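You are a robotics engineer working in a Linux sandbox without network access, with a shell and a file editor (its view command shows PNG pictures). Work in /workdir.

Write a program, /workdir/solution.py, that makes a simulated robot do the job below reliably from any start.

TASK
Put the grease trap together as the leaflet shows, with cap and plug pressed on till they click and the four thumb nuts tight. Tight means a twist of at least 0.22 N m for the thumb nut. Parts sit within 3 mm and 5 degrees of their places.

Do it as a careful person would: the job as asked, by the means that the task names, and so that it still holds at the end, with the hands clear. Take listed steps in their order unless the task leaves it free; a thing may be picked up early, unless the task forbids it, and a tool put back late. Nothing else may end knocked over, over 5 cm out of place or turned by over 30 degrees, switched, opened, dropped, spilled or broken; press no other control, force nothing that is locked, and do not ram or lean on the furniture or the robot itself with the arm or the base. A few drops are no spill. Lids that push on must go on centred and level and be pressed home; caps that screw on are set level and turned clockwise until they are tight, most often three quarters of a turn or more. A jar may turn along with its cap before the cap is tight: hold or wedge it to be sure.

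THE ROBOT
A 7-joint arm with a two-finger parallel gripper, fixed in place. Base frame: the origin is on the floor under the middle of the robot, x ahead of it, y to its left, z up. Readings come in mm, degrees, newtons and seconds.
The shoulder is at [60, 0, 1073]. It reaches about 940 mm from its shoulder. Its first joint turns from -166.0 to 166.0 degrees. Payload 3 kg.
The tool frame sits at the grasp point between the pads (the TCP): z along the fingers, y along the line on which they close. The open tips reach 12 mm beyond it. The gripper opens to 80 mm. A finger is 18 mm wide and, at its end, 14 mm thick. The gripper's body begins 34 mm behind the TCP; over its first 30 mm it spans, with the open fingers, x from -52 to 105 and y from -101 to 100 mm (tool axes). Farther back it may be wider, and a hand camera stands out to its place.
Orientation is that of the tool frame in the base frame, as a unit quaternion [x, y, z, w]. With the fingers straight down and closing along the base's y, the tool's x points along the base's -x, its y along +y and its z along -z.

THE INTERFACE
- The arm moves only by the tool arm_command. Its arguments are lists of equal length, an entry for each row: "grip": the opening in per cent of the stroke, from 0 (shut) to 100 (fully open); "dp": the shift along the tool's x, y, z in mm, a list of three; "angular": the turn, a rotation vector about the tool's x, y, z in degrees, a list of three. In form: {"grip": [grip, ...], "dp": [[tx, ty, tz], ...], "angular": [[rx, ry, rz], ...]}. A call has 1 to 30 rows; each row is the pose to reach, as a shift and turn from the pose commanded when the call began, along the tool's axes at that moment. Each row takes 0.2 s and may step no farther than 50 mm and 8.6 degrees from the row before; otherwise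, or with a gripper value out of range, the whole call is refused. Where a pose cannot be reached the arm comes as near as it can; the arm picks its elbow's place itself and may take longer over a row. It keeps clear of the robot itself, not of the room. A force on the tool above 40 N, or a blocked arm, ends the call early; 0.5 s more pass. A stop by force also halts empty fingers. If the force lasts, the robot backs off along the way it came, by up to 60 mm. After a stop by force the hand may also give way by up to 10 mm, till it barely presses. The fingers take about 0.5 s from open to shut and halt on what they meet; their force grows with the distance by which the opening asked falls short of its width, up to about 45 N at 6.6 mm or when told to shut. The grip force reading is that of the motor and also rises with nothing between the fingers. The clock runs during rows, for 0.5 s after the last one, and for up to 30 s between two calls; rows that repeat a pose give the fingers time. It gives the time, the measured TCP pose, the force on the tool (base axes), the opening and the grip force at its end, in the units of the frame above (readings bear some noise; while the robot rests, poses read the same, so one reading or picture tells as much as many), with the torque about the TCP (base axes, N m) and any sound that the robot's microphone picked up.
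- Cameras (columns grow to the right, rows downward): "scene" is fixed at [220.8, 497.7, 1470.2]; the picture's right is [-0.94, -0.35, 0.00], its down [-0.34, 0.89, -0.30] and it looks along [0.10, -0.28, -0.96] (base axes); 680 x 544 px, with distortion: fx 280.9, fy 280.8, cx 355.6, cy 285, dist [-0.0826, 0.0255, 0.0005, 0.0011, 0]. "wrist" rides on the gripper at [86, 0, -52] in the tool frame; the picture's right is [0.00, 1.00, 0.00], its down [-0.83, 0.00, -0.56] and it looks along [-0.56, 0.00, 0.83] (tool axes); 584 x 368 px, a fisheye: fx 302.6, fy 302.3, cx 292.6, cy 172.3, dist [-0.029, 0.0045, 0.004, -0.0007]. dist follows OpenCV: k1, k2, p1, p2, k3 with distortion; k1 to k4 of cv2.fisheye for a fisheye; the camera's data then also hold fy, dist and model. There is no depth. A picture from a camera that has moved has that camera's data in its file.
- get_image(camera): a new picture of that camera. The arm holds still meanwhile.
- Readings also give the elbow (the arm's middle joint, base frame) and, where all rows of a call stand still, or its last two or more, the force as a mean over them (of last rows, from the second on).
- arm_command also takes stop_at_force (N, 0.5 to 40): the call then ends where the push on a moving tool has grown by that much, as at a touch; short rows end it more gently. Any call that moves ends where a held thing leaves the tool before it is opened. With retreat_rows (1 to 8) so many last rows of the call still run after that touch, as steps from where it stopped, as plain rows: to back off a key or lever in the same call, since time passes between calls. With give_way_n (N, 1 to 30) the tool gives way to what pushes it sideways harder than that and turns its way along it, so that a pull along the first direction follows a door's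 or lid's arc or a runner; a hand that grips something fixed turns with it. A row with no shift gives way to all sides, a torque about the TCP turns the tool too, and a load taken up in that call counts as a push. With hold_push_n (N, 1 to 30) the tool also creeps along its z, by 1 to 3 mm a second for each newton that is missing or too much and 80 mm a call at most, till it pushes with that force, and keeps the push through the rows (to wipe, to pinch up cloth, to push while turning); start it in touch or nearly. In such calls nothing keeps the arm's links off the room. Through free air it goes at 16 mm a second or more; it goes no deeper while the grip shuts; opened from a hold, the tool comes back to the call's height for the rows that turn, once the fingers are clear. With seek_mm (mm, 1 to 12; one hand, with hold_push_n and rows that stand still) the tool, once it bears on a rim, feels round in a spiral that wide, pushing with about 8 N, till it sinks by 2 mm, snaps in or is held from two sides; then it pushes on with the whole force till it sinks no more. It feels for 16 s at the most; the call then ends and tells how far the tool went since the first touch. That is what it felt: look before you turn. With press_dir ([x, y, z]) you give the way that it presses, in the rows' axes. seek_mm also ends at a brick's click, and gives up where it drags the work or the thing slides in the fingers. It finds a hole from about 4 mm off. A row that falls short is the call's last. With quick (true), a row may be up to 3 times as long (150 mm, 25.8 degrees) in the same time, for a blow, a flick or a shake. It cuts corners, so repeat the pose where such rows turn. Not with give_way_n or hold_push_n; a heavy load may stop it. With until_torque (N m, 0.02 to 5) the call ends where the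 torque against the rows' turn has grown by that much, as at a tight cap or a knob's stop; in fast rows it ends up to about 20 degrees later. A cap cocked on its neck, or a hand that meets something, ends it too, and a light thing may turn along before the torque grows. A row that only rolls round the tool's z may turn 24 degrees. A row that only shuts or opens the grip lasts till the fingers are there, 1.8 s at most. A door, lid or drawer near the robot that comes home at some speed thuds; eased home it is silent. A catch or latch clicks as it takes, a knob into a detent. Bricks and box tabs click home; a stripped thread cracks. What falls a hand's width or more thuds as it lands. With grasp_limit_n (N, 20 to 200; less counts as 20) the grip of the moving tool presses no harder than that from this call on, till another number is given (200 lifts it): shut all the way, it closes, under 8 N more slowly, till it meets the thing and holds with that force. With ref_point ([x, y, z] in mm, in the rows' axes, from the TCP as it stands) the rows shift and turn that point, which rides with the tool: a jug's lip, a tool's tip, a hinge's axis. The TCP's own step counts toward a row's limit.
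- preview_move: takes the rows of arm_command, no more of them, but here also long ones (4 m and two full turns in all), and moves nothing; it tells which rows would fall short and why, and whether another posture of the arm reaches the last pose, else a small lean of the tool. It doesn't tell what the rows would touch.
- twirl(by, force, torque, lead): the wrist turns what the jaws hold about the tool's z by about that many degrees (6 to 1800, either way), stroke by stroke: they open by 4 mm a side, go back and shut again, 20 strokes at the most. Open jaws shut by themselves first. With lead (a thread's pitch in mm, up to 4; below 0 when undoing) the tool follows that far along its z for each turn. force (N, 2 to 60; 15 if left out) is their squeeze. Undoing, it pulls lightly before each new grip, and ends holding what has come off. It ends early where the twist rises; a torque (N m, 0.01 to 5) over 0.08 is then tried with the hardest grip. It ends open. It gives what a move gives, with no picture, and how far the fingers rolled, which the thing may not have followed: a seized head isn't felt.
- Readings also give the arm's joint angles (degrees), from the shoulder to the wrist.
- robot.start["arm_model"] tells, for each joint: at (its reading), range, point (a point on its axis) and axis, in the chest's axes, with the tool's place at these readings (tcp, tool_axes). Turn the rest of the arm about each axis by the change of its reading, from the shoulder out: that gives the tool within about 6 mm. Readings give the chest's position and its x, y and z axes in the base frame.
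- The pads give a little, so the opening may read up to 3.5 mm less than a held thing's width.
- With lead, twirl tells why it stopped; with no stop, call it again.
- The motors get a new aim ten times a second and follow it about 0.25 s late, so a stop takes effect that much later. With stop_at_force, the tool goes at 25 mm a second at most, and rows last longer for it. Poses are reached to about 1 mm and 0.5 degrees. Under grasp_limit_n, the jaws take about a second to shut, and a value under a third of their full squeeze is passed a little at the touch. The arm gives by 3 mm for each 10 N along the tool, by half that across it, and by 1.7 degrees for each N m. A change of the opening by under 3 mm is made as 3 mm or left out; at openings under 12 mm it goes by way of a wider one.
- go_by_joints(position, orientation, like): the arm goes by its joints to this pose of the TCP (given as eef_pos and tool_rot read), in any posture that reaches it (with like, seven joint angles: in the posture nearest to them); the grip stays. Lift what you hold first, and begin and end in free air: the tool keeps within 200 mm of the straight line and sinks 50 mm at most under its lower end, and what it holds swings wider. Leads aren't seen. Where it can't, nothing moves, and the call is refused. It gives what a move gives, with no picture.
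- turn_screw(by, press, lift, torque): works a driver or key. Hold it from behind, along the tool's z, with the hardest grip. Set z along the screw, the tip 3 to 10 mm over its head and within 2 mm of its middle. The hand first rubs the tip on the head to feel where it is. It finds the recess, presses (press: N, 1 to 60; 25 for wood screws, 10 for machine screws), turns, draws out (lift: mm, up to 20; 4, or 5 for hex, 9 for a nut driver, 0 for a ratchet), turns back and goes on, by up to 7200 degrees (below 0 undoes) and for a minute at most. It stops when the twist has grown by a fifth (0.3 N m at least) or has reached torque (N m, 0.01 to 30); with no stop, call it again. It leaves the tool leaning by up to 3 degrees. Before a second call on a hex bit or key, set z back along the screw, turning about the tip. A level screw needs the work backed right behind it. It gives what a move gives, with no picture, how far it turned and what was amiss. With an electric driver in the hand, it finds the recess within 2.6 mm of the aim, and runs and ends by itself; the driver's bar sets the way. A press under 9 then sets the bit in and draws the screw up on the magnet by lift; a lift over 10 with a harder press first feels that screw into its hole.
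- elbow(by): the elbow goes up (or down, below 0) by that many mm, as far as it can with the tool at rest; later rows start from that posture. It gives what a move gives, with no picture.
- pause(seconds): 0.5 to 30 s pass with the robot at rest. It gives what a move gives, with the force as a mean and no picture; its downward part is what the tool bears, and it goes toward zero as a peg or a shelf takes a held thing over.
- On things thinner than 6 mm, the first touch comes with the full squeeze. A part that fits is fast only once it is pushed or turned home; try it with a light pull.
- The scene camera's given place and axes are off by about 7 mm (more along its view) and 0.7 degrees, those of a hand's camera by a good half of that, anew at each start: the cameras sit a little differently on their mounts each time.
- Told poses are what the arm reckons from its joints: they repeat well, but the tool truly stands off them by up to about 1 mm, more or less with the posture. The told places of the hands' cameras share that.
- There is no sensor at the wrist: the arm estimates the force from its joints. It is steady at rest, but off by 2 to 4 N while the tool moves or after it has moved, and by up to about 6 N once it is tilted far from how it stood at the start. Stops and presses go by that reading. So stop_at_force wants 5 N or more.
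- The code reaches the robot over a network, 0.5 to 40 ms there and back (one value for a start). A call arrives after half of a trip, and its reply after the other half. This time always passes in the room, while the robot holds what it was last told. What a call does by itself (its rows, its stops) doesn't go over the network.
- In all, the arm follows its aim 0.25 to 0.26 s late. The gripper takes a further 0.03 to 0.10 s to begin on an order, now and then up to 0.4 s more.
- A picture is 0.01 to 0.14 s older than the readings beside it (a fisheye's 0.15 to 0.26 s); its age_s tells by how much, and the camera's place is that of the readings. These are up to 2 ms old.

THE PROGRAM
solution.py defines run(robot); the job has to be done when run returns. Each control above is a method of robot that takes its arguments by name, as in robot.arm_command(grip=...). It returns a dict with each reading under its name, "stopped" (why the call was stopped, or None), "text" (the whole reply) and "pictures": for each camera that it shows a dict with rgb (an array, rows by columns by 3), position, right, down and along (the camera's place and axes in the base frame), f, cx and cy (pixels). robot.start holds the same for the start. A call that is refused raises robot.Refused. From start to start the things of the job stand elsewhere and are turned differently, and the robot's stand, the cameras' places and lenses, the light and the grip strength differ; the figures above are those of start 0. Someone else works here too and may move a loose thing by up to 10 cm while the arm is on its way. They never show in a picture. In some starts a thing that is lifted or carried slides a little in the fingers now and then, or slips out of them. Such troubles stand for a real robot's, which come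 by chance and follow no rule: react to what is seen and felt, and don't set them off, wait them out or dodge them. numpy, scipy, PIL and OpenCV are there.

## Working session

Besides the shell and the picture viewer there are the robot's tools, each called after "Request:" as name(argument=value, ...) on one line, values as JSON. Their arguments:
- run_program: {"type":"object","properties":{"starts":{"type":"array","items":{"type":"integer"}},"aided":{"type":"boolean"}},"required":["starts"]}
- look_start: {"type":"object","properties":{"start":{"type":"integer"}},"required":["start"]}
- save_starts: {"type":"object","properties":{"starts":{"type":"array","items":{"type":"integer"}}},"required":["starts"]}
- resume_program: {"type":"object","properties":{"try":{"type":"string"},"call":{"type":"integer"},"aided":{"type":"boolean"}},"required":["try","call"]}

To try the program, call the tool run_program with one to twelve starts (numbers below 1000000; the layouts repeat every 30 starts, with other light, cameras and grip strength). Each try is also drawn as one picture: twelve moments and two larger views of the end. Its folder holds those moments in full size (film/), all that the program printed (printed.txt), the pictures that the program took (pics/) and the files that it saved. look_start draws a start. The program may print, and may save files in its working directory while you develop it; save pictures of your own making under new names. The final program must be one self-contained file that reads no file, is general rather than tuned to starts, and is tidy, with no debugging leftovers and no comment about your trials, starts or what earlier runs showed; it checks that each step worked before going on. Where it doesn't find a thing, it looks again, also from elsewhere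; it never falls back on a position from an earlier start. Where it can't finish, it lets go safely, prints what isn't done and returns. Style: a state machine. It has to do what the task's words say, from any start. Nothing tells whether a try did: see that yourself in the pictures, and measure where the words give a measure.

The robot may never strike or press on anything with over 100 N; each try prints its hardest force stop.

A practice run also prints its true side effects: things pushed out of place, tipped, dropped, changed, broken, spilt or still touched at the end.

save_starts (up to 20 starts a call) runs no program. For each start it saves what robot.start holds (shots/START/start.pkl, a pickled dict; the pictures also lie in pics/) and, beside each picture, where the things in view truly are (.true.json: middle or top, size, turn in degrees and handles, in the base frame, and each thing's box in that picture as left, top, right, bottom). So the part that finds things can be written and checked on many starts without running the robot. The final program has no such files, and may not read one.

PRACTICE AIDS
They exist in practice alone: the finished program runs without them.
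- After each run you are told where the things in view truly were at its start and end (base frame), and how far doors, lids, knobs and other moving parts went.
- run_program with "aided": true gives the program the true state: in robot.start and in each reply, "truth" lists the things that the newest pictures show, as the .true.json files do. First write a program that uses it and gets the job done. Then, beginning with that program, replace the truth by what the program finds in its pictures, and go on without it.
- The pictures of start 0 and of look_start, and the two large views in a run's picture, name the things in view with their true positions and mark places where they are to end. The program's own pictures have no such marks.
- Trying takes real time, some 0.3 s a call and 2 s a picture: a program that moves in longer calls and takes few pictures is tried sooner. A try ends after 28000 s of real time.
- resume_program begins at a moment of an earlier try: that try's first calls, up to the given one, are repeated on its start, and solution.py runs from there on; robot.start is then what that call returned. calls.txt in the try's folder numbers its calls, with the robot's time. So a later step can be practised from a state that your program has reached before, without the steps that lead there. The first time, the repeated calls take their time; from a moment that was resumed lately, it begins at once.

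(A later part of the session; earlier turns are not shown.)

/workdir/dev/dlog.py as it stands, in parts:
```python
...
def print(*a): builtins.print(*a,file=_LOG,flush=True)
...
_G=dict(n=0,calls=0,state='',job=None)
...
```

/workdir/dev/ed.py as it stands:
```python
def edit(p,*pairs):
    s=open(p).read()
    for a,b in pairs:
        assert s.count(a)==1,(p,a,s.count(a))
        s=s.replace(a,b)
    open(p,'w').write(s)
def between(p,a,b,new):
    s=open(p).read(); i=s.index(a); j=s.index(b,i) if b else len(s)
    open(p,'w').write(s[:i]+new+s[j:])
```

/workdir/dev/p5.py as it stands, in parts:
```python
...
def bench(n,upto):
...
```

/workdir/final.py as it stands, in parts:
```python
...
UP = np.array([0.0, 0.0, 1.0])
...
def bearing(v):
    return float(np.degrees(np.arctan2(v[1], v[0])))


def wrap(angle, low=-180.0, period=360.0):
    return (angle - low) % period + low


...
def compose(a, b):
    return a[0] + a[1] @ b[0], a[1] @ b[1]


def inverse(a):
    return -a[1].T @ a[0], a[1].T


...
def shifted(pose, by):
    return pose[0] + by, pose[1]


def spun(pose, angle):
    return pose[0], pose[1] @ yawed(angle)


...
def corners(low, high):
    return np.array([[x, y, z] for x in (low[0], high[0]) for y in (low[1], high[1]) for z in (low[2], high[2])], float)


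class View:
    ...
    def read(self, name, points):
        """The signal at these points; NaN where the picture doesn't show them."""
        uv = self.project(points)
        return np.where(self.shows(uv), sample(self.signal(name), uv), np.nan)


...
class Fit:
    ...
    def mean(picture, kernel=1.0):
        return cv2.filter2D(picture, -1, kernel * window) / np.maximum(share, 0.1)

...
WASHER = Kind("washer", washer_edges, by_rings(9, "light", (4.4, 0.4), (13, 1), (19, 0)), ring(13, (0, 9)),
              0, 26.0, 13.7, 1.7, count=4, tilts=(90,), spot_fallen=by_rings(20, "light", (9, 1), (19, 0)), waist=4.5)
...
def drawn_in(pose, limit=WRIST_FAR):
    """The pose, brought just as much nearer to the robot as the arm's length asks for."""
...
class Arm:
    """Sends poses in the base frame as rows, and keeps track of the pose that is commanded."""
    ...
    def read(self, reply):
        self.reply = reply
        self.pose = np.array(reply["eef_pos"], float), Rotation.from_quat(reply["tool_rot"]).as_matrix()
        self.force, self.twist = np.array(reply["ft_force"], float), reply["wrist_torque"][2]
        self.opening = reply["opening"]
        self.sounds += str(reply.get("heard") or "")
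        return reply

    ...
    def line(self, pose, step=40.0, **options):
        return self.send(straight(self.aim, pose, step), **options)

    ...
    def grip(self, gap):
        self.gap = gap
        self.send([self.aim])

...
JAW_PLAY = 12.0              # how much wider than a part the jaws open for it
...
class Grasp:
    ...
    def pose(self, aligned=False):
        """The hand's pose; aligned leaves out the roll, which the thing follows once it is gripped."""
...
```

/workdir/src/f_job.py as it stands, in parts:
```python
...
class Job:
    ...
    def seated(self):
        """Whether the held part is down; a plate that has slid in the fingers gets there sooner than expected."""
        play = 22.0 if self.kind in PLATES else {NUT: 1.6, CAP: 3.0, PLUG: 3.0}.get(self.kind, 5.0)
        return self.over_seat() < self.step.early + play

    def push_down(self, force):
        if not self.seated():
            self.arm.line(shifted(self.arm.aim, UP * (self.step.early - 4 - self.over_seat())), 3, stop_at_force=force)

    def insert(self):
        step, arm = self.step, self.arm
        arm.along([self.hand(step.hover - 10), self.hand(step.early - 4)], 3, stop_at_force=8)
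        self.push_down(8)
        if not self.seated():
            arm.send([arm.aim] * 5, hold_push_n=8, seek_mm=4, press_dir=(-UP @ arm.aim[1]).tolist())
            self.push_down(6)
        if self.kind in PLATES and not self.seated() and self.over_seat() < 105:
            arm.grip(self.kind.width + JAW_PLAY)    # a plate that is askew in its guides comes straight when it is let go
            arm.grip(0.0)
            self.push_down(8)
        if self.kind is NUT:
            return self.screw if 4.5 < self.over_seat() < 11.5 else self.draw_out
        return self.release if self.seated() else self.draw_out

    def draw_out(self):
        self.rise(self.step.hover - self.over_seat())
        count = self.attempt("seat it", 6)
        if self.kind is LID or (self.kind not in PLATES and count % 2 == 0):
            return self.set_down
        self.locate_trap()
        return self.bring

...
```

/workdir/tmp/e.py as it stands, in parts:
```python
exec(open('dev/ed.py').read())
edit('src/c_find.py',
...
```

```bash
cd /workdir; cat src/c_find.py
```

```text
# ---------------------------------------------------------------- what the things look like
# Each thing has its frame in the middle of its foot, x along its length. The trap's and the lid's x point to OUT.

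RIM_X, RIM_Y, RIM_Z = 134.6, 79.65, 152.5
FLOOR_Z, LEDGE_Z, STUD_Z = 8.0, 66.0, 176.0
SOCKET = np.array([99.2, 0.0, 38.0])
STUDS = [(x, y) for x in (-80.0, 80.0) for y in (-98.0, 98.0)]
LID_Z, LID_TOP, PLUG_X = 152.0, 5.0, -88.0
LID_X, LID_Y, ON_LID = 139.1, 111.1, TABLE + LID_Z + LID_TOP


def rim_edges(eye):
    return frame_edges((0, 0, RIM_Z), RIM_X, RIM_Y, "light", "ridge", margin=6.0)


def empty_trap_edges(eye):
    crossing = SOCKET + (eye - SOCKET) * (RIM_Z - SOCKET[2]) / (eye[2] - SOCKET[2])
    if abs(crossing[0]) > RIM_X - 20 or abs(crossing[1]) > RIM_Y - 20:
        return rim_edges(eye)
    return rim_edges(eye) + [arc_edge(SOCKET, 22.9, "blue", middle=bearing(SOCKET - eye), span=170, count=20),
                             arc_edge(SOCKET, 18.6, "blue", middle=bearing(eye - SOCKET), span=150, count=16, hole=True)]


def lid_edges(eye):
    edges = frame_edges((0, 0, LID_TOP), LID_X, LID_Y, "light", "jumps", margin=14.0, spacing=7.0)
    edges += [arc_edge((x * 127.1, y * 99.1, LID_TOP), 12.0, "light", "jumps", middle=bearing((x, y)), span=90, count=4)
              for x in (-1, 1) for y in (-1, 1)]
    edges += frame_edges((-118.2, -45, LID_TOP), 15.0, 9.2, "red", margin=1.0, spacing=3.0)
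    edges += frame_edges((112.0, -45, LID_TOP), 18.0, 9.2, "blue", margin=1.0, spacing=3.0)
    return edges


def bare_lid_edges(eye):
    holes = [arc_edge((x, y, LID_TOP), 4.5, "dark", count=10) for x, y in STUDS]
    return lid_edges(eye) + holes + [arc_edge((PLUG_X, 0, LID_TOP), 12.4, "dark", count=14)]


def plate_edges(eye, colour):
    edges = block_edges(eye, (-77.2, -2.1, 22.0), (77.2, 2.1, 139.0), colour, spacing=6.0)
    if abs(eye[1]) < 8 and abs(eye[0]) > 79:
        end = np.sign(eye[0])
        edges += [line_edge((77.2 * end, -1, 0), (77.2 * end, 1, 0), (end, 0, -1), colour, weight=3.0),
                  line_edge((77 * end, -1, 139), (77 * end, 1, 139), (end, 0, 1), colour, "jumps", 2.0)]
    return edges


def basket_edges(eye):
    return (frame_edges((0, 0, 51.0), 73.0, 35.4, "light", "ridge", 0.5, margin=4.0)
            + block_edges(eye, (-24.4, -5.6, 54.2), (24.4, 5.6, 77.4), "red", spacing=2.5))


def pipe_edges(eye):
    edges = turned_edges(eye, [Drum(0.0, 118.0, 18.0, "light")], "jumps")
    for z, way in ((0.0, -1), (118.0, 1)):
        if way * unit(eye - UP * z)[2] > 0.5:
            edges += [arc_edge(UP * z, 18.0, "light", middle=bearing(eye), span=180, count=14),
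                      arc_edge(UP * z, 14.45, "light", count=28, hole=True)]
    return edges


def washer_edges(eye):
    return (turned_edges(eye, [Drum(0.0, 9.0, 13.1, "light")], "jumps")
            + [arc_edge((0, 0, 9), 4.4, "light", count=12, hole=True),
               arc_edge((0, 0, 9), 12.8, "light", middle=bearing(eye), span=130, count=10)])


def standing_washer_edges(eye):
    """A washer on its edge, x downwards: the top of its rim is brighter than its faces and the bench."""
    arcs = [arc_edge(UP * z, 12.8, "light", middle=180, span=110, count=14) for z in (0, 9)]
    return washer_edges(eye)[:-2] + [Edge(arc.points, arc.along, UP * way, "light") for arc, way in zip(arcs, (-1, 1))]


def hub_edges(eye):
    """The foot of the brass hub under a nut's knob, which shows against any background from a low angle."""
    return [arc_edge((0, 0, 0), 8.2, "yellow", middle=bearing(eye), span=130, count=18)]


# ---------------------------------------------------------------- spotting things in a picture


def from_above(view, name, z, fineness=190):
    """The signal on a level, as seen from straight above: the picture, its points, and their spacing."""
    height = view.eye[2] - z
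    step = max(1.0, height / fineness)
    middle = view.eye + unit(at_height(view.axes[:, 2], 0.0)) * 0.6 * height
    line = np.arange(-1.25 * height, 1.25 * height, step)
    points = np.stack(np.broadcast_arrays(middle[0] + line[None], middle[1] + line[:, None], z), -1)
    return view.read(name, points).astype(np.float32), points, step


def peaks(score, least, spacing, count):
    tops = np.argwhere((score >= cv2.dilate(score, np.ones((spacing, spacing)))) & (score > least))
    return sorted(map(tuple, tops), key=lambda at: -score[at])[:count]


def spot_rings(view, z, signal, rings):
    """Places on a level that look like these rings, given as (outer radius, value), with the likeness."""
    image, points, step = from_above(view, signal, z)
    shown = np.isfinite(image).astype(np.float32)
    image = {"light": np.log(np.abs(image) + 12), "black": image / 80}.get(signal, image)
    image = np.nan_to_num(image - np.nanmean(image))
    half = int(rings[-1][0] / step)
    radius = np.hypot(*np.mgrid[-half:half + 1, -half:half + 1]) * step
    window = (radius <= rings[-1][0]).astype(np.float32)
    window /= window.sum()
    pattern = np.select([radius <= outer for outer, _ in rings], [value for _, value in rings]).astype(np.float32)
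    share = cv2.filter2D(shown, -1, window)

    def mean(picture, kernel=1.0):
        return cv2.filter2D(picture, -1, kernel * window) / np.maximum(share, 0.1)

    level, model = mean(image), mean(shown, pattern)
    spread = (np.abs(mean(image ** 2) - level ** 2) + 0.05 ** 2) * (np.abs(mean(shown, pattern ** 2) - model ** 2) + 1e-4)
    score = (mean(image, pattern) - level * model) / np.sqrt(spread) * np.clip(5 * share - 3.3, 0, 1)
    return [(standing(*points[at][:2]), float(score[at])) for at in peaks(score, 0.42, half | 1, 14)]


def patches(view, colour, z):
    """The outlines of the patches of a colour, laid on a level."""
    mask = ((view.signal("is " + colour) > 0.5) & (view.clear > 0)).astype(np.uint8)
    outlines = [c[:, 0] for c in cv2.findContours(mask, cv2.RETR_EXTERNAL, cv2.CHAIN_APPROX_NONE)[0] if len(c) > 12]
    return [view.on_level(c, z)[:, :2].astype(np.float32) for c in outlines if view.rays(c)[:, 2].max() < -0.25]


def sides(outline, tolerance):
    corner = cv2.approxPolyDP(cv2.convexHull(outline), tolerance, True)[:, 0].astype(float)
    return sorted(zip(corner, np.roll(corner, 1, 0)), key=lambda side: -apart(*side))


def spot_plate(view, z, colour):
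    guesses = []
    for outline in patches(view, colour, z + 139):
        for a, b in [side for side in sides(outline, 3.5) if 125 < apart(*side) < 300][:4]:
            for end, way in ((a, unit(b - a)), (b, unit(a - b))):
                guesses.append((standing(*(end + 77 * way), bearing(way)), 1.0))
    return guesses


def spot_basket(view, z):
    return [(standing(*cv2.minAreaRect(outline)[0], bearing(a - b)), 1.0) for outline in patches(view, "red", z + 67)
            if 350 < cv2.contourArea(outline) < 3200 for a, b in sides(outline, 2.0)[:3]]


def spot_lid(view, z):
    red, blue = ([np.array(cv2.minAreaRect(outline)[0]) for outline in patches(view, colour, z + LID_TOP)
                  if 200 < cv2.contourArea(cv2.convexHull(outline)) < 1100] for colour in ("red", "blue"))
    return [(standing(*((a + b) / 2 + yawed(bearing(b - a))[:2, :2] @ [3.1, 45.0]), bearing(b - a)), 1.0)
            for a in red for b in blue if abs(apart(a, b) - 230) < 14]


def best_turned(image, points, step, yaws, rate, count):
    """Rates a picture in each of these turns; the best places, each with its turn."""
    size, found = len(image), []
    for yaw in yaws:
        turning = cv2.getRotationMatrix2D((size / 2, size / 2), yaw, 1.0)
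        _, best, _, at = cv2.minMaxLoc(rate(cv2.warpAffine(image, turning, (size, size))))
        column, row = cv2.invertAffineTransform(turning) @ [*at, 1.0]
        found.append((best, standing(*(points[0, 0, :2] + step * np.array([column, row])), yaw)))
    return [(pose, 1.0) for _, pose in sorted(found, key=lambda f: -f[0])[:count]]


def spot_rim(view, z):
    """The rectangles of the rim's size that have the most thin bright line along their sides."""
    image, points, step = from_above(view, "light", z + RIM_Z, 110)
    shown = cv2.erode(np.isfinite(image).astype(np.uint8), np.ones((7, 7)))
    line = np.clip(cv2.morphologyEx(np.nan_to_num(image), cv2.MORPH_TOPHAT, np.ones((4, 4))) / 14, 0, 1)
    line = np.where(shown, cv2.dilate(line, np.ones((2, 2))), 0.25).astype(np.float32)
    long, short = round(RIM_X / step), round(RIM_Y / step)

    def rate(turned):
        rows, columns = cv2.blur(turned, (2 * long, 1)), cv2.blur(turned, (1, 2 * short))
        return np.roll(rows, short, 0) * np.roll(rows, -short, 0) * np.roll(columns, long, 1) * np.roll(columns, -long, 1)

    return best_turned(line, points, step, np.arange(0.0, 180.0, 1.5), rate, 4)


def spot_lying_pipe(view, z):
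    """The bars of the pipe's size that have the clearest edges all round."""
    image, points, step = from_above(view, "light", z + 18, 150)
    long, short = round(59 / step), round(18.5 / step)

    def rate(turned):
        across, along = (np.clip(np.abs(np.nan_to_num(np.gradient(turned, axis=k))) / 5, 0, 1) for k in (0, 1))
        rows = cv2.dilate(cv2.blur(across * (1 - along), (2 * long, 1)), np.ones((3, 1)))
        columns = cv2.dilate(cv2.blur(along, (1, short)), np.ones((1, 7)))
        return np.roll(rows, short, 0) * np.roll(rows, -short, 0) * np.sqrt(np.roll(columns, long, 1) * np.roll(columns, -long, 1))

    return best_turned(image, points, step, np.arange(0.0, 180.0, 3.0), rate, 8)


# ---------------------------------------------------------------- the kinds of thing


def ring(radius, heights, centre=(0.0, 0.0)):
    angle = np.linspace(0, 2 * np.pi, int(radius) + 3, endpoint=False)
    return np.array([[centre[0] + radius * np.cos(a), centre[1] + radius * np.sin(a), z] for a in angle for z in heights])


def fence(half_x, half_y, heights, centre=(0.0, 0.0)):
    flat = np.vstack([edge.points for edge in frame_edges((*centre, 0), half_x, half_y, "", margin=-2.0, spacing=7.0)])
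    return np.vstack([flat + UP * z for z in heights])


@dataclass(eq=False)
class Kind:
    name: str
    edges: object            # its outline, as seen from a place
    spot: object             # guesses of its pose in a picture
    body: np.ndarray         # points on its surface
    period: float            # the turn after which it is the same again; 0 if it is round
    width: float = 0.0       # between the jaws
    hold: float = 0.0        # the TCP's height over its foot
    floor: float = 2.0       # the height over its foot that the finger tips must stay above
    leeway: float = 0.0      # how far along its length it may be taken off its middle
    foot: float = TABLE      # the height at which it waits
    count: int = 1
    lobes: int = 0
    tilts: tuple = ()        # how it can lie when it has fallen over
    spot_fallen: object = None    # guesses of its pose then
    waist: float = 0.0       # the place on its axis at which it is taken then

    def __post_init__(self):
        self.extent = np.array([at_height(self.body.min(0), 0.0), self.body.max(0)])
        self.size, self.height = np.hypot(*self.extent[1, :2]), self.extent[1, 2]

    def outline(self, pose):
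        return standing_washer_edges if self is WASHER and tilt(pose) > 45 else self.edges


def by_rings(height, signal, *rings):
    return lambda view, z: spot_rings(view, z + height, signal, rings)


def plate(name, colour):
    return Kind(name, lambda eye: plate_edges(eye, colour), lambda view, z: spot_plate(view, z, colour),
                fence(77, 2, np.linspace(7, 139, 12)), 180, 4.0, 131.0, leeway=45.0, foot=TABLE + 8)


def knob(name, stem, head, likeness, width, hold, floor, count=1):
    """A lobed head on a short stem."""
    spot = by_rings(18, likeness, (head.radius, 1), (head.radius + 9, 0))
    return Kind(name, lambda eye: turned_edges(eye, (head, stem)), spot,
                np.vstack([ring(width / 2, (head.low, head.top)), ring(stem.radius, [0.0])]), 0, width, hold, floor,
                count=count, lobes=head.lobes, tilts=(54, 90, 180), spot_fallen=spot, waist=(head.low + head.top) / 2)


STUD_POINTS = np.vstack([ring(4, (158, 167, STUD_Z), stud) for stud in STUDS])
TRAP = Kind("trap", rim_edges, spot_rim, np.vstack(
    [fence(RIM_X + 1.5, RIM_Y + 1.5, np.linspace(8, 152, 13)), STUD_POINTS]
    + [fence(16, 14, (152,), stud) for stud in STUDS]
    + [fence(14, 27, np.linspace(72, 132, 6), (x, 0)) for x in (-150, 150)]), 180)
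SCREEN, WEIR, SCUM = plate("screen plate", "green"), plate("weir plate", "yellow"), plate("scum plate", "blue")
PLATES = SCREEN, WEIR, SCUM
RACK = fence(86, 22, (0, 20))    # the share of the plates' stand that is round one plate
BASKET = Kind("basket", basket_edges, spot_basket,
              np.vstack([fence(74, 37, (15, 27, 39, 51)), fence(24, 6, (66, 78))]), 180, 12.0, 77.0, 56.0, 10.0)
PIPE = Kind("dip pipe", pipe_edges, by_rings(118, "light", (14.4, 0), (18, 1), (22, 0)), ring(18, np.linspace(0, 118, 11)),
            0, 36.0, 120.0, tilts=(90,), spot_fallen=spot_lying_pipe, waist=100.0)
CAP = knob("cap", Drum(0, 10, 14, "blue"), Drum(10, 25.5, 19.8, "blue", 12, 1.0), "is blue", 40.0, 29.0, 11.4)
PLUG = knob("plug", Drum(0, 7.5, 12, "orange"), Drum(7.5, 23.5, 18.8, "orange", 10, 1.2), "is orange", 38.0, 26.0, 9.5)
LID = Kind("lid", bare_lid_edges, spot_lid,
           np.vstack([fence(LID_X, LID_Y, (LID_TOP,)), fence(39, 8, (20, 33))]), 360, 16.0, 23.0, 7.0, 12.0)
WASHER = Kind("washer", washer_edges, by_rings(9, "light", (4.4, 0.4), (13, 1), (19, 0)), ring(13, (0, 9)),
              0, 26.0, 13.7, 1.7, count=4, tilts=(90,), spot_fallen=by_rings(20, "light", (9, 1), (19, 0)), waist=4.5)
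NUT = knob("thumb nut", Drum(0, 13.6, 8.2, "yellow"), Drum(13.6, 26, 17, "black", 6, 3.4), "black", 36.0, 23.0, 2.0, 4)
PRESSED = PIPE, CAP, PLUG
FALLEN = 25.0                # the tilt beyond which a part counts as lying
PARTS = [SCREEN, WEIR, SCUM, BASKET, PIPE, CAP, LID, PLUG, WASHER, NUT]


def best_of(fits):
    return max(fits, key=lambda fit: fit.support)


def middle_of(kind, pose):
    return carry(pose, UP * kind.height / 2)


def fit_part(kind, views, guess, shift, rise=0.0, lean=0.0, reaches=(7, 4, 2.5)):
    """The fit near a guess; lobes are tried in two turns."""
    spin = 10.0 if kind.lobes else (shift / 2 if kind.period else 0.0)
    return best_of(Fit(views, kind.outline(guess), spun(guess, angle), (shift, shift, rise, lean, lean, spin), reaches)
                   for angle in ((0, 180 / kind.lobes) if kind.lobes else (0,)))


def fit_fallen(kind, views, middle, heading, z):
    """The best fit among the ways in which a part can lie on a level, about this middle."""
    fits, half_lobe = [], 180 / kind.lobes if kind.lobes else 0.0
    for angle in kind.tilts:
        for way in [0] if kind is PIPE else (0, half_lobe) if angle == 180 else range(0, 360, 45):
            axes = yawed(heading + way) @ turn([0, angle, 0]) @ yawed(half_lobe)
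            guess = at_height(middle - axes[:, 2] * kind.height / 2, z - (kind.body @ axes[2]).min()), axes
            fits.append(Fit(views, kind.outline(guess), guess, (5, 5, 0, 0, 0, 15), (8, 4, 2.5), axes=np.eye(3)))
    return best_of(fits)


def fit_askew(kind, views, guess):
    """The best fit of a plate, the basket or the lid that leans on something, its top about where the guess has it."""
    top = UP * kind.height
    guesses = [compose(guess, (top - turn([lean, 0, 0]) @ top, turn([lean, 0, 0])))
               for lean in (range(-24, 25, 12) if kind in PLATES else [0])]
    return best_of(fit_part(kind, views, guess, 8.0, 10.0, 8.0, (12, 8, 4, 2.5)) for guess in guesses)


def askew_fits(kind, view, views, z):
    """Such fits wherever one of the pictures has a likeness of the part, on a level or propped up over it."""
    fits = [fit_askew(kind, views, (at_height(place, z + rise), axes))
            for rise in ([0] if kind in PLATES else [0, 20]) for (place, axes), _ in kind.spot(view, z + rise)]
    return [fit for fit in fits if tilt(fit.pose) < FALLEN]


def seat_fits(kind, views, seat, rises):
    """Fits of a part that stands so far over its seat or beside it, or leans out of it."""
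    guesses, fits = [shifted(seat, UP * rise) for rise in rises], []
    for foot, axes in [] if kind.period else list(guesses):
        for top in [top for (top, _), _ in kind.spot(views[0], foot[2]) if 4 < apart(top, foot) < 70]:
            guesses.append((at_height(top, foot[2]), axes))
            guesses += [(foot, turn(np.degrees(np.cross(UP, top - foot)) / kind.height) @ axes)] * (kind is PIPE)
    for view in views if kind.period else []:
        fits += [fit for fit in askew_fits(kind, view, views, seat[0][2]) if apart(fit.pose[0], seat[0]) < 150]
    return fits + [fit_part(kind, views, guess, 6.0, 6.0, 5.0) for guess in guesses]


def sightings(kind, view, z, slack=0.0, fallen=False):
    """Things of a kind that a picture shows on a level, give or take the slack: (pose, score), the best first."""
    fits = [(fit_part(kind, [view], (at_height(place, z), axes), 6.0, slack, slack / 8), likeness)
            for (place, axes), likeness in kind.spot(view, z) if apart(place, SHOULDER) < 1000]
    upright = [fit.pose[0] for fit, _ in fits if fit.support > 0.7]
    for (place, axes), likeness in kind.spot_fallen(view, z) if fallen and kind.tilts else []:
        if likeness > 0.55 and apart(place, SHOULDER) < 1000 and all(apart(place, other) > 15 for other in upright):
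            fits.append((fit_fallen(kind, [view], place, bearing(axes[:, 0]), z), min(0.9 * likeness, 0.8)))
    if fallen and kind.period and not upright:
        fits += [(fit, 0.8) for fit in askew_fits(kind, view, [view], z)]
    kept = []
    for pose, score in sorted(((fit.pose, fit.support * likeness * min(1.0, fit.shown / 0.7)) for fit, likeness in fits),
                              key=lambda sighting: -sighting[1]):
        middle = middle_of(kind, pose)
        if score > 0.3 and all(apart(middle, middle_of(kind, other)) > (60 if kind.period else 20) for other, _ in kept):
            kept.append((pose, score))
    return kept
```

```bash
cd /workdir; cat dev/dlog.py; cat dev/wyaw.py; cat dev/mk.sh; cat dev/tr.py; cat dev/ev.sh
```

```text
# ---- development logging
import pickle,time,sys as _sys,traceback,builtins
np.set_printoptions(precision=1,suppress=True,linewidth=200)
_LOG=open('log.txt','w')
def print(*a): builtins.print(*a,file=_LOG,flush=True)
_KN=('time_s','eef_pos','tool_rot','ft_force','wrist_torque','opening','grasp_force','joint angles','elbow','chest position','chest axes','mean force','stops so far',"joints allow a turn about the tool's z of")
_G=dict(n=0,calls=0,state='',job=None)
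_TEST={}
_read=Arm.read
def _read2(self,o):
    r=_read(self,o); _G['calls']+=1
    ex=[l[:150] for l in o['text'].split('\n') if l.split(':')[0] not in _KN and 'as much as was asked' not in l and not l.startswith('truth')]
    if ex: print('      >>',o['time_s'],self.pose[0],np.array(o['ft_force']),'open',o['opening'],ex)
    return r
Arm.read=_read2
def _look(self):
    o=self.robot.get_image(camera='wrist'); pic=o['pictures']['wrist']; a=self.arm; _G['n']+=1; _G['calls']+=1
    name=f"v{_G['n']:03d}_{_G['state']}"; P=dict(pic); P['rgb']=cv2.imencode('.png',pic['rgb'])[1]
    pickle.dump(dict(pic=P,p=a.pose[0],quat=a.reply['tool_rot'],opening=a.opening,truth=o.get('truth'),mount=self.mount,trap=self.bench.trap,held=self.held,kind=self.kind.name if self.steps else None,seat=self.step.seat if self.steps else None,
        things=[(t.kind.name,t.pose,t.belief) for t in self.bench.things],vacant=[(t.kind.name,t.pose,t.belief) for t in self.bench.vacant],done=len(self.bench.done),astray=[k.name for k in self.bench.astray]),open(name+'.pkl','wb'))
    print('    look',name,a.pose[0],'spin %.0f'%to_polar(a.pose)[3],'err',a.pose[0]-a.aim[0],'q3',a.reply['joint angles'][2])
    if o.get('truth') and self.held:
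        T=[t for t in o['truth'] if self.kind.name.split()[-1] in t['name'] and np.linalg.norm(np.array(t['centre'])-a.pose[0])<100]
        for t in T: print('      truth held',carry(inverse(compose(a.pose,self.held)),t['centre']),t['tilt'],t['name'])
    if o.get('truth') and self.steps and (self.kind in self.bench.astray or _G['state']=='gather') and not _G['state'] in ('search','bring'):
        for t in o['truth']:
            if ('washer' if _G['state']=='gather' else self.kind.name.split()[-1]) in t['name']: print('      truth',t['name'],t['centre'],'tilt',t['tilt'],'local',carry(inverse(self.bench.trap),t['centre']))
    return View(pic,a.pose[0],a.opening,self.mount)
Job.look=_look
_fit=Fit.__init__
def _fit2(self,*a,**k):
    _fit(self,*a,**k); f=_sys._getframe(1); who=f.f_code.co_name
    if who in ('track_trap','measure_held','calibrate','inspect'): print('      fit',who,self.change[:6],'sup %.2f shown %.2f'%(self.support,self.shown),*([self.change[6:].round(2).tolist()] if self.mount is not None else []))
    elif who=='support_in': print('      view sup %.2f'%self.support)
Fit.__init__=_fit2
def _wrapfit(fn):
    def g(*a,**k):
        r=fn(*a,**k); who=_sys._getframe(1).f_code.co_name
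        if who not in ('sightings','<genexpr>'): print('     ',fn.__name__,who,r.pose[0],'tilt %.0f'%tilt(r.pose),r.change[:6],'sup %.2f shown %.2f'%(r.support,r.shown))
        return r
    return g
fit_part=_wrapfit(fit_part); fit_fallen=_wrapfit(fit_fallen)
_note=Bench.note
def _note2(self,view):
    old={id(t):t.belief for t in self.things}; _note(self,view)
    print('      noted',*[f'{t.kind.name.split()[0][:4]}({t.pose[0][0]:.0f},{t.pose[0][1]:.0f}{"F"*t.fallen}{"L"*int(t.level>850)}){t.belief:.2f}' for t in self.things if t.belief!=old.get(id(t)) and max(t.belief,old.get(id(t),0))>.15])
Bench.note=_note2
_swing=Thread.swing
def _swing2(self,angle,step,**o):
    r=_swing(self,angle,step,**o); a=self.arm
    print(f'      load {self.load():.2f} turned {self.turned:.0f} step {step:.0f} t {a.reply["time_s"]} F',np.array(a.reply['ft_force']),'open',a.opening,'d',compose(a.pose,self.held)[0]-self.foot,'da %.1f'%wrap(bearing(compose(a.pose,self.held)[1][:,0])-self.angle)); return r
Thread.swing=_swing2
_SUM=[]
class _Rob:
    """practice only: lets go of a carried part at a random row, to try the recoveries"""
    def __init__(s,robot,job): s.r,s.job,s.fuse,s.left=robot,job,None,list(_TEST.get('drops',())); s.rng=np.random.default_rng(int(robot.start['pictures']['wrist']['rgb'].astype(int).sum())+_TEST.get('seed',0))
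    def __getattr__(s,k): return getattr(s.r,k)
    def arm_command(s,**k):
        j=s.job; a=j.arm
        if j.steps and j.held and j.kind.name in s.left and _G['state'] in ('take','bring') and not j.step.tows and not k.get('stop_at_force') and not a.gap:
            if s.fuse is None: s.fuse=int(s.rng.integers(3,21))
            n=len(k['dp'])
            if s.fuse<n or _G['state']=='bring':
                i=max(min(s.fuse,n-2),0); s.fuse=None; s.left.remove(j.kind.name); _SUM.append('FORCED:'+j.kind.name)
                m=min(i+4,n); g=100*(j.kind.width+8)/STROKE
                o=s.r.arm_command(grip=[0.0]*i+[g]*(m-i),dp=k['dp'][:m],angular=k['angular'][:m])
                a.read(o); a.aim=a.pose
                a.read(s.r.arm_command(grip=[0.0],dp=[[0,0,0]],angular=[[0,0,0]]))
                raise Slipped
            s.fuse-=n
        return s.r.arm_command(**k)
def _trim(self):
    if _TEST.get('only') and self.steps and not _G.get('trimmed'):
        _G['trimmed']=1; names=list(_TEST['only']); keep=[]
        for st in self.steps:
            if st.kind.name in names: names.remove(st.kind.name); keep.append(st)
        self.steps=keep
    if _TEST.get('only'): self.steps=[st for st in self.steps if not st.thread]
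def _run(self):
    state=self.survey; t0=time.time()
    if _TEST: self.arm.robot=_Rob(self.robot,self)
    while state:
        try:
            _trim(self)
            if _G.get('trimmed') and not self.steps: state=self.finish
            _G['state']=n=state.__name__; a=self.arm
            extra=''
            if n=='approach': g=self.grasp; extra=f"at {g.thing.pose[0]} tilt {tilt(g.thing.pose):.0f} pitch {g.pitch} roll {g.roll} off {g.offset:.0f} slant {g.slant} swerve {g.swerve} aside {g.aside} spin {to_polar(g.pose())[3]:.0f} room {g.room(g.way_out(),self.bench.obstacles(g.thing)):.0f}"
            if n in ('bring','set_down'): extra=f"held {self.held[0]} open {a.opening} F {np.array(a.reply['ft_force'])}"
            if n in ('release','screw','draw_out'): extra=f"over {self.over_seat():.1f} F {np.array(a.reply['ft_force'])} xy {carry(inverse(self.step.target(self.bench.trap)),compose(a.pose,self.held)[0])[:2]}"
            if n=='check': extra=f'sounds {a.sounds}'
            if n=='lost': extra=f'at {a.pose[0]} local {carry(inverse(self.bench.trap),a.pose[0])}'
            if n in ('set_down','lost','draw_out','back_off','search','retake','step_back','tow','leave') or n=='unscrew' or n=='tighten' and self.tries['turn it',self.step]>1: _SUM.append(n+':'+self.kind.name.split()[0])
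            print(f"[{a.reply['time_s']:.0f}s c{_G['calls']} {time.time()-t0:.0f}r] {n} {self.kind.name if self.steps else ''} {extra}")
            state=self.advance(state)
        except Exception as trouble:
            if not isinstance(trouble,Stuck): print(traceback.format_exc())
            self.give_up(trouble); state=None; _SUM.append('STUCK:'+repr(trouble))
            if len(self.steps)>1 and self.kind is not LID and sum('STUCK' in x for x in _SUM)<(6 if _TEST else 3):
                if self.step.tows or self.step.thread: self.steps.pop(0)
                else:
                    for _ in range(2 if self.kind is PIPE else 1): self.bench.done.append(self.steps.pop(0))
                self.held=self.yaws=None; self.arm.least_opening=0; state=self.tighten if self.step.thread else self.find
    builtins.print('SUMMARY',round(time.time()-t0),'r',self.arm.reply['time_s'],'s',' '.join(_SUM),'left',len(self.steps))
    print('SUMMARY',round(time.time()-t0),'r',self.arm.reply['time_s'],'s',' '.join(_SUM),'left',len(self.steps))
Job.run=_run
_attempt=Job.attempt
def _attempt2(self,what,limit):
    if _TEST.get('quick'): limit={'search for it':1,'find it':9}.get(what,limit)
    return _attempt(self,what,limit)
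Job.attempt=_attempt2
import pickle,glob,numpy as np,sys
for r in sorted(glob.glob('runs/0[2-9]*')):
    fs=sorted(glob.glob(r+'/v*.pkl'))
    if len(fs)<60: continue
    seen={}; jumps=[]; lid=None
    for f in fs[45:]:
        d=pickle.load(open(f,'rb')); T=d.get('truth') or []
        L=[t for t in T if 'lid' in t['name'] and t['centre'][2]>900]
        if L: lid=L[0]
        if not lid: continue
        a=np.radians(lid['yaw']); R=np.array([[np.cos(a),np.sin(a)],[-np.sin(a),np.cos(a)]])
        for t in T:
            if 'washer' in t['name'] and t['centre'][2]>890:
                l=R@(np.array(t['centre'][:2])-lid['centre'][:2]); key=(int(np.sign(l[0])),int(np.sign(l[1])))
                off=np.hypot(*(np.abs(l)-(80,98)))
                if off<2.5 and t['centre'][2]<903.5:
                    seen.setdefault(key,[]).append((t['yaw']-lid['yaw'])%90)
                elif key in seen and key not in [j[0] for j in jumps] and not (d['held'] and d['kind']=='washer'): jumps.append((key,f.split('/')[-1][:-4],seen[key][-1]))
    if seen: print(r[5:],{k:(round(v[0]),round(v[-1])) for k,v in seen.items()},jumps)
cd /workdir; cat src/[a-f]*.py > final.py; cat final.py dev/dlog.py > solution.py; python3 -c "import ast;ast.parse(open('solution.py').read())"; python3 -m pyflakes final.py 2>/dev/null
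import pickle,glob,sys,numpy as np
# tr.py run [word]: prints each new truth position of things over a run
r=sys.argv[1]; words=sys.argv[2:]; last=[]
for f in sorted(glob.glob(f'/workdir/runs/{r}/v*.pkl')):
    d=pickle.load(open(f,'rb'))
    for t in d['truth'] or []:
        if words and not any(w in t['name'] for w in words): continue
        if np.linalg.norm(np.array(t['centre'])-d['p'])<90 and d['held']: continue
        if not any(l[0]==t['name'] and np.linalg.norm(np.subtract(t['centre'],l[1]))<2.5 and abs(t['tilt']-l[2])<3 for l in last):
            last.append((t['name'],t['centre'],t['tilt']))
            if 'survey' not in f and 'calib' not in f: print(f.split('/')[-1][:-4],t['name'],t['centre'],'tilt',t['tilt'])
#!/bin/sh
# usage: ev.sh run from to : compact log between two call numbers
f=runs/$1/log.txt; [ -f $f ] || f=runs/$1/printed.txt
awk -v a=$2 -v b=$3 '/^\[[0-9]+s c/{split($2,x,"c");c=x[2]+0} c>=a&&c<=b' $f | grep -v "^      load " | cut -c1-${4:-210}
```

```bash
cd /workdir; cp -r src tmp/src_040; python3 - <<'E'
exec(open('dev/ed.py').read())
edit('src/f_job.py',
("""        return self.release if self.seated() else self.draw_out

""","""        if not self.seated():
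            return self.draw_out
        return self.settle if self.kind is WASHER else self.release

    def settle(self):
        \"\"\"A washer's rim has ten corners. Feels for them, and turns one to 45 degrees on the lid, where it lies firmly.\"\"\"
        arm, washer = self.arm, shifted(compose(self.arm.pose, self.held), UP * 0.5)
        angles, widths = np.array([13.5, 4.5, -4.5, -13.5]), []

        def swing(angle):
            return arm.line(drawn_in(compose(spun(washer, angle), inverse(self.held))), stop_at_force=12)

        swing(0.0)
        for angle in angles:
            arm.grip(WASHER.width + JAW_PLAY)
            if swing(angle):
                return self.release
            arm.grip(0.0)
            widths.append(arm.opening)
        phase = np.angle((widths - np.mean(widths)) @ np.exp(10j * np.radians(angles)), deg=True)
        corner = bearing(washer[1][:, 1] @ self.bench.trap[1]) + phase / 10
        swing(angles[-1] + wrap(45 - corner, 0, 18))
        return self.release

"""))
edit('dev/dlog.py',("_SUM=[]\n","""_grip=Arm.grip
def _grip2(self,gap):
    _grip(self,gap)
    if _G['state']=='settle' and not gap: print('      feel',self.opening,'F',self.force,'head %.1f'%bearing(self.pose[1][:,1]),'aim %.1f'%bearing(self.aim[1][:,1]))
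Arm.grip=_grip2
_SUM=[]
"""))
E
sh dev/mk.sh; python3 dev/lint.py; grep -n "settle" -r src | head; cat runs/039_start150/calls.txt | head -5; grep -n "insert washer\|release washer\|find thumb" runs/039_start150/log.txt | head -20
```

```text
undefined set()
unused set()
lines 2041 long 3
src/f_job.py:459:        return self.settle if self.kind is WASHER else self.release
src/f_job.py:461:    def settle(self):
1 4.3 s arm_command
2 4.4 s get_image
3 6.8 s arm_command
4 6.8 s get_image
5 9.2 s arm_command
248:[587s c246 599r] insert washer 
250:[594s c249 608r] release washer over -0.2 F [ 2.2 -1.5  2.3] xy [0.9 0.7]
272:[634s c268 637r] insert washer 
274:[642s c271 653r] release washer over -0.1 F [ 1.2 -0.5  1.3] xy [1.5 1.2]
296:[686s c293 687r] insert washer 
298:[695s c296 707r] release washer over -0.2 F [-0.6 -1.7  2.6] xy [3.6 1.8]
320:[736s c318 740r] insert washer 
321:[740s c319 749r] release washer over -0.1 F [-0.8 -2.1  1.6] xy [0.3 0.2]
327:[744s c324 755r] find thumb nut 
380:[891s c399 1114r] find thumb nut 
418:[1016s c450 1385r] find thumb nut 
456:[1137s c496 1669r] find thumb nut 
```

Request:
run_program(starts=[162,163], aided=true)

```text
start 162: the program ran to its end; ended at 1133 s after 585 calls; force stops 0; side effects: none; picture: runs/041_start162/film.png
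truly, at the start (base frame, mm): grease trap middle [517.0, 453.0, 828.0], turned -50.0 degrees; screen plate middle [874.0, 334.0, 817.0], turned -40.0 degrees; weir plate middle [825.0, 276.0, 817.0], turned -40.0 degrees; scum plate middle [849.0, 305.0, 817.0], turned -40.0 degrees; strainer basket middle [754.0, 221.0, 779.0], turned 39.0 degrees; dip pipe middle [682.0, 41.0, 799.0], turned -114.0 degrees; trap lid middle [257.0, 669.0, 756.0], turned -138.0 degrees; nylon washer middle [367.0, 285.0, 744.0], turned 173.0 degrees; nylon washer middle [590.0, 170.0, 744.0], turned 123.0 degrees; nylon washer middle [458.0, 234.0, 744.0], turned 42.0 degrees; nylon washer middle [748.0, 97.0, 744.0], turned 5.0 degrees; pipe cap middle [603.0, 72.0, 753.0], turned -59.0 degrees; sampling plug middle [652.0, 145.0, 752.0], turned 167.0 degrees; thumb nut middle [253.0, 443.0, 753.0], turned 148.0 degrees; thumb nut middle [303.0, 402.0, 753.0], turned 131.0 degrees; thumb nut middle [343.0, 353.0, 753.0], turned 128.0 degrees
truly, at the end (base frame, mm): grease trap middle [517.0, 453.0, 828.0], turned -50.0 degrees; screen plate middle [861.0, 339.0, 817.0], turned -43.0 degrees; weir plate middle [488.0, 489.0, 818.0], turned -140.0 degrees; scum plate middle [565.0, 424.0, 842.0], turned -140.0 degrees; strainer basket middle [754.0, 221.0, 779.0], turned 39.0 degrees; dip pipe middle [682.0, 41.0, 799.0], turned -114.0 degrees; trap lid middle [257.0, 669.0, 756.0], turned -138.0 degrees; nylon washer middle [367.0, 285.0, 744.0], turned 173.0 degrees; nylon washer middle [590.0, 170.0, 744.0], turned 123.0 degrees; nylon washer middle [458.0, 234.0, 744.0], turned 42.0 degrees; nylon washer middle [748.0, 97.0, 744.0], turned 5.0 degrees; pipe cap middle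 [603.0, 72.0, 753.0], turned -59.0 degrees; sampling plug middle [652.0, 145.0, 752.0], turned 167.0 degrees; thumb nut middle [253.0, 443.0, 753.0], turned 148.0 degrees; thumb nut middle [303.0, 402.0, 753.0], turned 131.0 degrees; thumb nut middle [343.0, 353.0, 753.0], turned 128.0 degrees
SUMMARY 980 r 1133.1 s search:weir search:weir search:weir search:weir STUCK:Stuck('3 attempts to search for it have failed') search:scum lost:scum retake:scum search:scum search:scum STUCK:Stuck('18 attempts to follow a faint sighting have failed') search:basket search:basket search:basket search:basket STUCK:Stuck('3 attempts to search for it have failed') left 13

start 163: the program ran to its end; ended at 2023 s after 978 calls; force stops 0; side effects: none; picture: runs/041_start163/film.png
truly, at the start (base frame, mm): grease trap middle [559.0, 325.0, 828.0], turned -89.0 degrees; screen plate middle [611.0, 17.0, 817.0], turned -88.0 degrees; weir plate middle [535.0, 14.0, 817.0], turned -88.0 degrees; scum plate middle [573.0, 15.0, 817.0], turned -88.0 degrees; strainer basket middle [442.0, 55.0, 779.0], turned -1.0 degrees; dip pipe middle [426.0, -92.0, 799.0], turned -94.0 degrees; trap lid middle [460.0, 713.0, 756.0], turned -14.0 degrees; nylon washer middle [345.0, 189.0, 744.0], turned 127.0 degrees; nylon washer middle [392.0, 273.0, 744.0], turned 71.0 degrees; nylon washer middle [329.0, 271.0, 744.0], turned 70.0 degrees; nylon washer middle [308.0, 441.0, 744.0], turned -15.0 degrees; pipe cap middle [358.0, -3.0, 753.0], turned 161.0 degrees; sampling plug middle [782.0, 113.0, 752.0], turned -132.0 degrees; thumb nut middle [357.0, 515.0, 753.0], turned 77.0 degrees; thumb nut middle [406.0, 342.0, 753.0], turned 100.0 degrees; thumb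 nut middle [368.0, 418.0, 753.0], turned 7.0 degrees
truly, at the end (base frame, mm): grease trap middle [559.0, 324.0, 828.0], turned -89.0 degrees; trap lid middle [560.0, 323.0, 908.0], turned -88.0 degrees; nylon washer middle [659.0, 246.0, 901.0], turned 117.0 degrees; nylon washer middle [464.0, 251.0, 916.0], turned -136.0 degrees; nylon washer middle [654.0, 406.0, 901.0], turned 68.0 degrees; nylon washer middle [459.0, 401.0, 901.0], turned -42.0 degrees; sampling plug middle [557.0, 411.0, 903.0], turned -100.0 degrees; thumb nut middle [655.0, 406.0, 919.0], turned -173.0 degrees; thumb nut middle [459.0, 401.0, 919.0], turned -150.0 degrees; thumb nut middle [463.0, 241.0, 927.0], turned -27.0 degrees; thumb nut middle [659.0, 246.0, 919.0], turned 112.0 degrees; plate stand middle [573.0, 15.0, 758.0], turned -88.0 degrees
SUMMARY 3100 r 2023.1 s unscrew:thumb STUCK:Stuck("a nut doesn't come off its stud") tighten:thumb unscrew:thumb unscrew:thumb unscrew:thumb unscrew:thumb unscrew:thumb unscrew:thumb unscrew:thumb unscrew:thumb unscrew:thumb unscrew:thumb STUCK:Stuck('12 attempts to turn it have failed') tighten:thumb unscrew:thumb STUCK:Stuck('12 attempts to turn it have failed') left 3
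```

```bash
cd /workdir; sh dev/ev.sh 041_start162 0 75 230 | head -70
```

```text
[0s c1 0r] survey  
    look v001_survey [  -4.1  364.4 1080. ] spin -0 err [0.1 0.  0. ] q3 15.9
    look v002_survey [ 187.1  347.4 1080. ] spin 0 err [ 0.6 -0.3  0. ] q3 4.0
    look v003_survey [ 343.6  238.  1079.8] spin -0 err [ 0.2  0.2 -0.2] q3 -7.9
    look v004_survey [ 424.4   64.2 1080.1] spin -0 err [ 0.  -0.   0.1] q3 -19.1
    look v005_survey [ 407.5 -126.6 1080. ] spin -0 err [-0.2 -0.1  0. ] q3 0.9
[17s c14 14r] calibrate  
    look v006_calibrate [ 564.5  402.4 1059.8] spin 95 err [ 0.  -0.4 -0.2] q3 0.0
    look v007_calibrate [ 481.4  489.2 1060.2] spin -95 err [0.2 0.  0.2] q3 -15.3
    look v008_calibrate [ 479.3  404.5 1059.8] spin -0 err [-0.3  0.2 -0.2] q3 -8.2
    look v009_calibrate [522.8 445.6 964.9] spin -0 err [-0.  -0.4 -0.1] q3 -10.2
      fit calibrate [9.6 0.2 0.  0.  0.  0.6] sup 0.83 shown 0.93 [6.63, -0.2, -2.61, 0.17, 0.4, -0.68]
      fit calibrate [-0.1 -0.   0.   0.   0.  -0.1] sup 0.86 shown 0.94 [6.31, -0.32, -2.55, 0.14, 0.47, -0.6]
    look v010_calibrate [ 472.2  397.4 1060.3] spin -0 err [-0.2  0.   0.3] q3 -10.3
[41s c28 31r] calibrate  
    look v011_calibrate [ 566.2  406.2 1060. ] spin 95 err [0.5 0.4 0. ] q3 -3.4
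    look v012_calibrate [ 482.1  491.8 1059.9] spin -95 err [-0.2 -0.2 -0.1] q3 0.7
    look v013_calibrate [ 480.6  407.2 1059.9] spin -0 err [-0.3  0.  -0.1] q3 7.0
    look v014_calibrate [524.3 448.9 964.4] spin -0 err [ 0.3  0.  -0.6] q3 6.9
      fit calibrate [8.2 3.1 0.  0.  0.  0.9] sup 0.82 shown 0.93 [6.99, -0.49, -2.54, 0.09, 0.37, -0.72]
      fit calibrate [-0.1 -0.   0.   0.   0.  -0.1] sup 0.83 shown 0.94 [6.62, -0.39, -2.47, 0.1, 0.44, -0.61]
    look v015_calibrate [ 473.3  400.2 1060.2] spin -0 err [-0.4 -0.   0.2] q3 8.0
[64s c42 53r] calibrate  
    look v016_calibrate [ 565.8  406.2 1059.8] spin 95 err [ 0.   0.6 -0.2] q3 13.5
    look v017_calibrate [ 482.2  492.1 1060.2] spin -95 err [-0.2  0.2  0.2] q3 -3.6
    look v018_calibrate [ 480.8  407.4 1060. ] spin -0 err [-0.1  0.4  0. ] q3 2.9
    look v019_calibrate [524.1 448.6 964.8] spin -0 err [ 0.  -0.1 -0.2] q3 0.1
      fit calibrate [8.6 3.  0.  0.  0.  0.6] sup 0.82 shown 0.93 [6.51, -0.42, -2.52, 0.1, 0.43, -0.44]
      fit calibrate [ 0.  -0.   0.   0.   0.  -0.1] sup 0.84 shown 0.94 [6.55, -0.35, -2.52, 0.11, 0.41, -0.43]
      view sup 0.78
      view sup 0.87
      view sup 0.87
      view sup 0.85
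      noted thum(252,443)0.36 thum(341,353)0.34 thum(301,401)0.16
      noted thum(253,443)0.88 thum(343,353)0.81 thum(303,402)0.62 scre(738,365)0.15 wash(367,286)0.46 wash(458,235)0.45 wash(590,171)0.39 thum(80,435)0.18 thum(585,81)0.17 thum(421,306)0.17
      noted thum(252,442)1.27 thum(343,352)1.44 thum(302,401)1.19 scre(730,350)0.28 wash(367,285)0.98 wash(458,235)0.90 wash(590,170)0.81 thum(80,435)0.04 thum(585,81)0.04 thum(421,305)0.66 bask(752,219)0.17 wash(747,97)0.39 wash(
      noted thum(252,442)0.58 thum(343,352)1.50 thum(302,401)1.47 wash(366,285)1.45 wash(457,234)1.34 wash(590,170)1.24 thum(421,305)1.07 bask(752,218)0.46 dip(684,41)0.20 wash(747,97)0.79 thum(681,-95)0.04 scre(787,196)0.28 thum(
      noted wash(457,235)1.50 wash(589,170)1.50 thum(421,305)0.48 bask(750,217)0.79 dip(683,43)0.48 wash(747,97)1.03 scre(810,184)0.60 scre(838,277)0.48 scre(685,251)0.29 cap(603,73)0.15 wash(785,294)0.16
      noted thum(252,442)0.73 thum(302,401)1.50 wash(367,285)1.50 wash(457,235)0.70
      noted thum(302,401)0.70 wash(458,234)1.04 thum(421,306)0.76 wash(747,97)1.36 scre(783,302)0.25 thum(876,-38)0.16
      noted bask(751,220)1.05 wash(746,98)1.50 thum(805,49)0.28 scre(826,276)1.16 scre(876,334)0.54
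[81s c51 74r] find screen plate 
    look v020_find [ 760.   252.3 1039.7] spin -0 err [ 0.1  0.3 -0.3] q3 -7.8
    look v021_find [ 807.1  198.7 1039.6] spin 95 err [ 0.3  0.2 -0.4] q3 5.7
      noted scre(730,350)0.09 bask(753,220)1.50 wash(737,382)0.03 thum(834,-13)0.03 thum(805,49)0.09 scre(823,277)1.50 scre(783,302)0.07 thum(876,-38)0.03 scre(876,336)0.89 scum(849,308)0.35 scum(1040,-3)0.21 scum(973,63)0.19
      noted wash(458,234)0.47 wash(590,171)0.70 bask(753,220)0.70 scre(823,277)0.70 cap(603,73)0.03 scre(876,336)0.40 scum(849,308)0.12 thum(723,294)0.17
      fit_part confirm [824.4 277.8 748. ] tilt 0 [0.8 1.3 0.  0.  0.  2.3] sup 0.77 shown 1.00
[97s c55 85r] approach screen plate at [824.4 277.8 748. ] tilt 0 pitch -8 roll 0 off 0 slant 0 swerve 0 aside False spin 120 room 12
    look v022_approach [824.4 277.4 929.4] spin 120 err [ 0.  -0.4  0.4] q3 6.9
      fit_part approach [824.7 277.1 748. ] tilt 0 [ 0.7 -0.3  0.   0.   0.   0.2] sup 0.73 shown 1.00
      view sup 0.80
[108s c58 91r] take screen plate 
[119s c62 100r] bring screen plate held [-18.1   0.  129.8] open 4.0 F [-0.8 -1.4  1.4]
    look v023_bring [ 486.3  488.9 1065.6] spin -8 err [-0.2 -0.  -0.5] q3 1.5
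      truth held [ 1.1  0.1 69.5] 1 weir plate
      fit measure_held [ 0.4  0.1  0.2 -0.2  0.1 -0.2] sup 1.00 shown 0.39
      fit track_trap [ 0.2  0.3  0.   0.   0.  -0. ] sup 0.91 shown 0.87
[124s c65 107r] insert screen plate 
[139s c68 124r] release screen plate over 0.0 F [-0.4 -2.5  2.5] xy [ 0.5 -0.5]
[142s c71 127r] check screen plate sounds 
    look v024_check [ 467.1  465.7 1009.8] spin 0 err [ 0.1 -0.5 -0.2] q3 2.1
      fit track_trap [ 0.1 -0.2  0.   0.   0.  -0. ] sup 0.87 shown 0.94
      fit_part shows_seated [486.9 488.7 751.2] tilt 0 [ 0.3 -0.1  3.2  0.   0.  -0.1] sup 0.54 shown 1.00
[144s c73 129r] go_on weir plate 
[144s c73 129r] find weir plate 
[144s c73 129r] search weir plate 
    look v025_search [ 451.1  387.4 1039.7] spin 0 err [ 0.8 -0.1 -0.3] q3 0.7
      noted wash(590,172)1.14 bask(753,220)0.98 thum(808,49)0.21 wash(918,226)0.16
    look v026_search [ 346.6  298.7 1039.3] spin 0 err [ 0.6 -0.6 -0.7] q3 1.9
      noted thum(253,442)1.19 thum(302,401)1.24 wash(458,234)0.91 wash(590,171)1.50 thum(422,306)1.09 bask(753,220)1.13
```

```bash
cd /workdir; grep -n -A6 "settle washer" runs/041_start163/log.txt | cut -c1-160; sed -i "s#glob.glob('runs/0\[2-9\]\*')#glob.glob('runs/'+sys.argv[1]+'*')#" dev/wyaw.py; python3 dev/wyaw.py 041; python3 dev/tr.py 041_start163 washer | tail
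```

```text
247:[576s c266 494r] settle washer 
248-      feel 24.1 F [-1.9 -1.9 -0.2] head 148.2 aim 148.0
249-      feel 24.8 F [-2.1 -1.5 -0.6] head 139.0 aim 139.0
250-      feel 25.2 F [-1.2 -0.2  0. ] head 129.8 aim 130.0
251-      feel 24.1 F [-0.1 -2.  -0.5] head 120.7 aim 121.0
252-[589s c280 505r] release washer over -0.9 F [-1.2 -2.  -0.8] xy [-0.1  0.1]
253-[591s c283 507r] check washer sounds 
--
276:[643s c308 560r] settle washer 
277-      feel 24.8 F [-2.1  0.8  2.3] head 144.6 aim 144.4
278-      feel 24.8 F [-1.4  0.8  2.6] head 135.4 aim 135.4
279-      feel 24.1 F [-0.8  0.5  1.7] head 126.3 aim 126.4
280-      feel 24.5 F [-0.8 -0.8  0.2] head 117.3 aim 117.4
281-[656s c322 575r] release washer over 0.0 F [-2.  -1.5 -0.4] xy [-0.7 -0.8]
282-[659s c325 577r] check washer sounds 
--
304:[709s c348 616r] settle washer 
305-      feel 24.1 F [-0.3 -2.  -0.7] head 136.0 aim 136.0
306-      feel 24.8 F [-0.3 -0.7 -0.8] head 127.0 aim 127.0
307-      feel 25.2 F [-0.4  1.1 -0.7] head 118.0 aim 118.0
308-      feel 24.8 F [-0.5  1.  -1.1] head 109.2 aim 109.0
309-[722s c362 631r] release washer over -0.2 F [-0.5  1.  -1. ] xy [-0.2  0.2]
310-[724s c365 633r] check washer sounds 
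--
332:[763s c382 669r] settle washer 
333-      feel 25.2 F [-4.7 -0.6 -0.1] head 158.5 aim 158.4
334-      feel 24.8 F [-3.5 -0.2  1.4] head 149.5 aim 149.4
335-      feel 24.1 F [-2.7 -1.3  0.3] head 140.4 aim 140.4
336-      feel 24.8 F [-2.9 -1.  -0.9] head 131.5 aim 131.4
337-[776s c396 688r] release washer over 0.4 F [-1.6 -0.3 -1.9] xy [-1.2 -0.2]
338-[779s c399 692r] check washer sounds 
041_start163 {(-1, 1): (66, 66), (1, -1): (25, 25), (1, 1): (26, 25), (-1, -1): (46, 46)} [((1, -1), 'v103_check', 25.0)]
v058_check nylon washer [656.0, 407.0, 902.0] tilt 0
v063_check nylon washer [463.0, 244.0, 902.0] tilt 0
v068_check nylon washer [659.0, 247.0, 902.0] tilt 0
v073_check nylon washer [461.0, 404.0, 902.0] tilt 0
v103_check nylon washer [473.0, 241.0, 909.0] tilt 0
v105_check nylon washer [469.0, 235.0, 908.0] tilt 0
v109_check nylon washer [460.0, 401.0, 901.0] tilt 0
v115_tighten nylon washer [465.0, 251.0, 916.0] tilt 4
```

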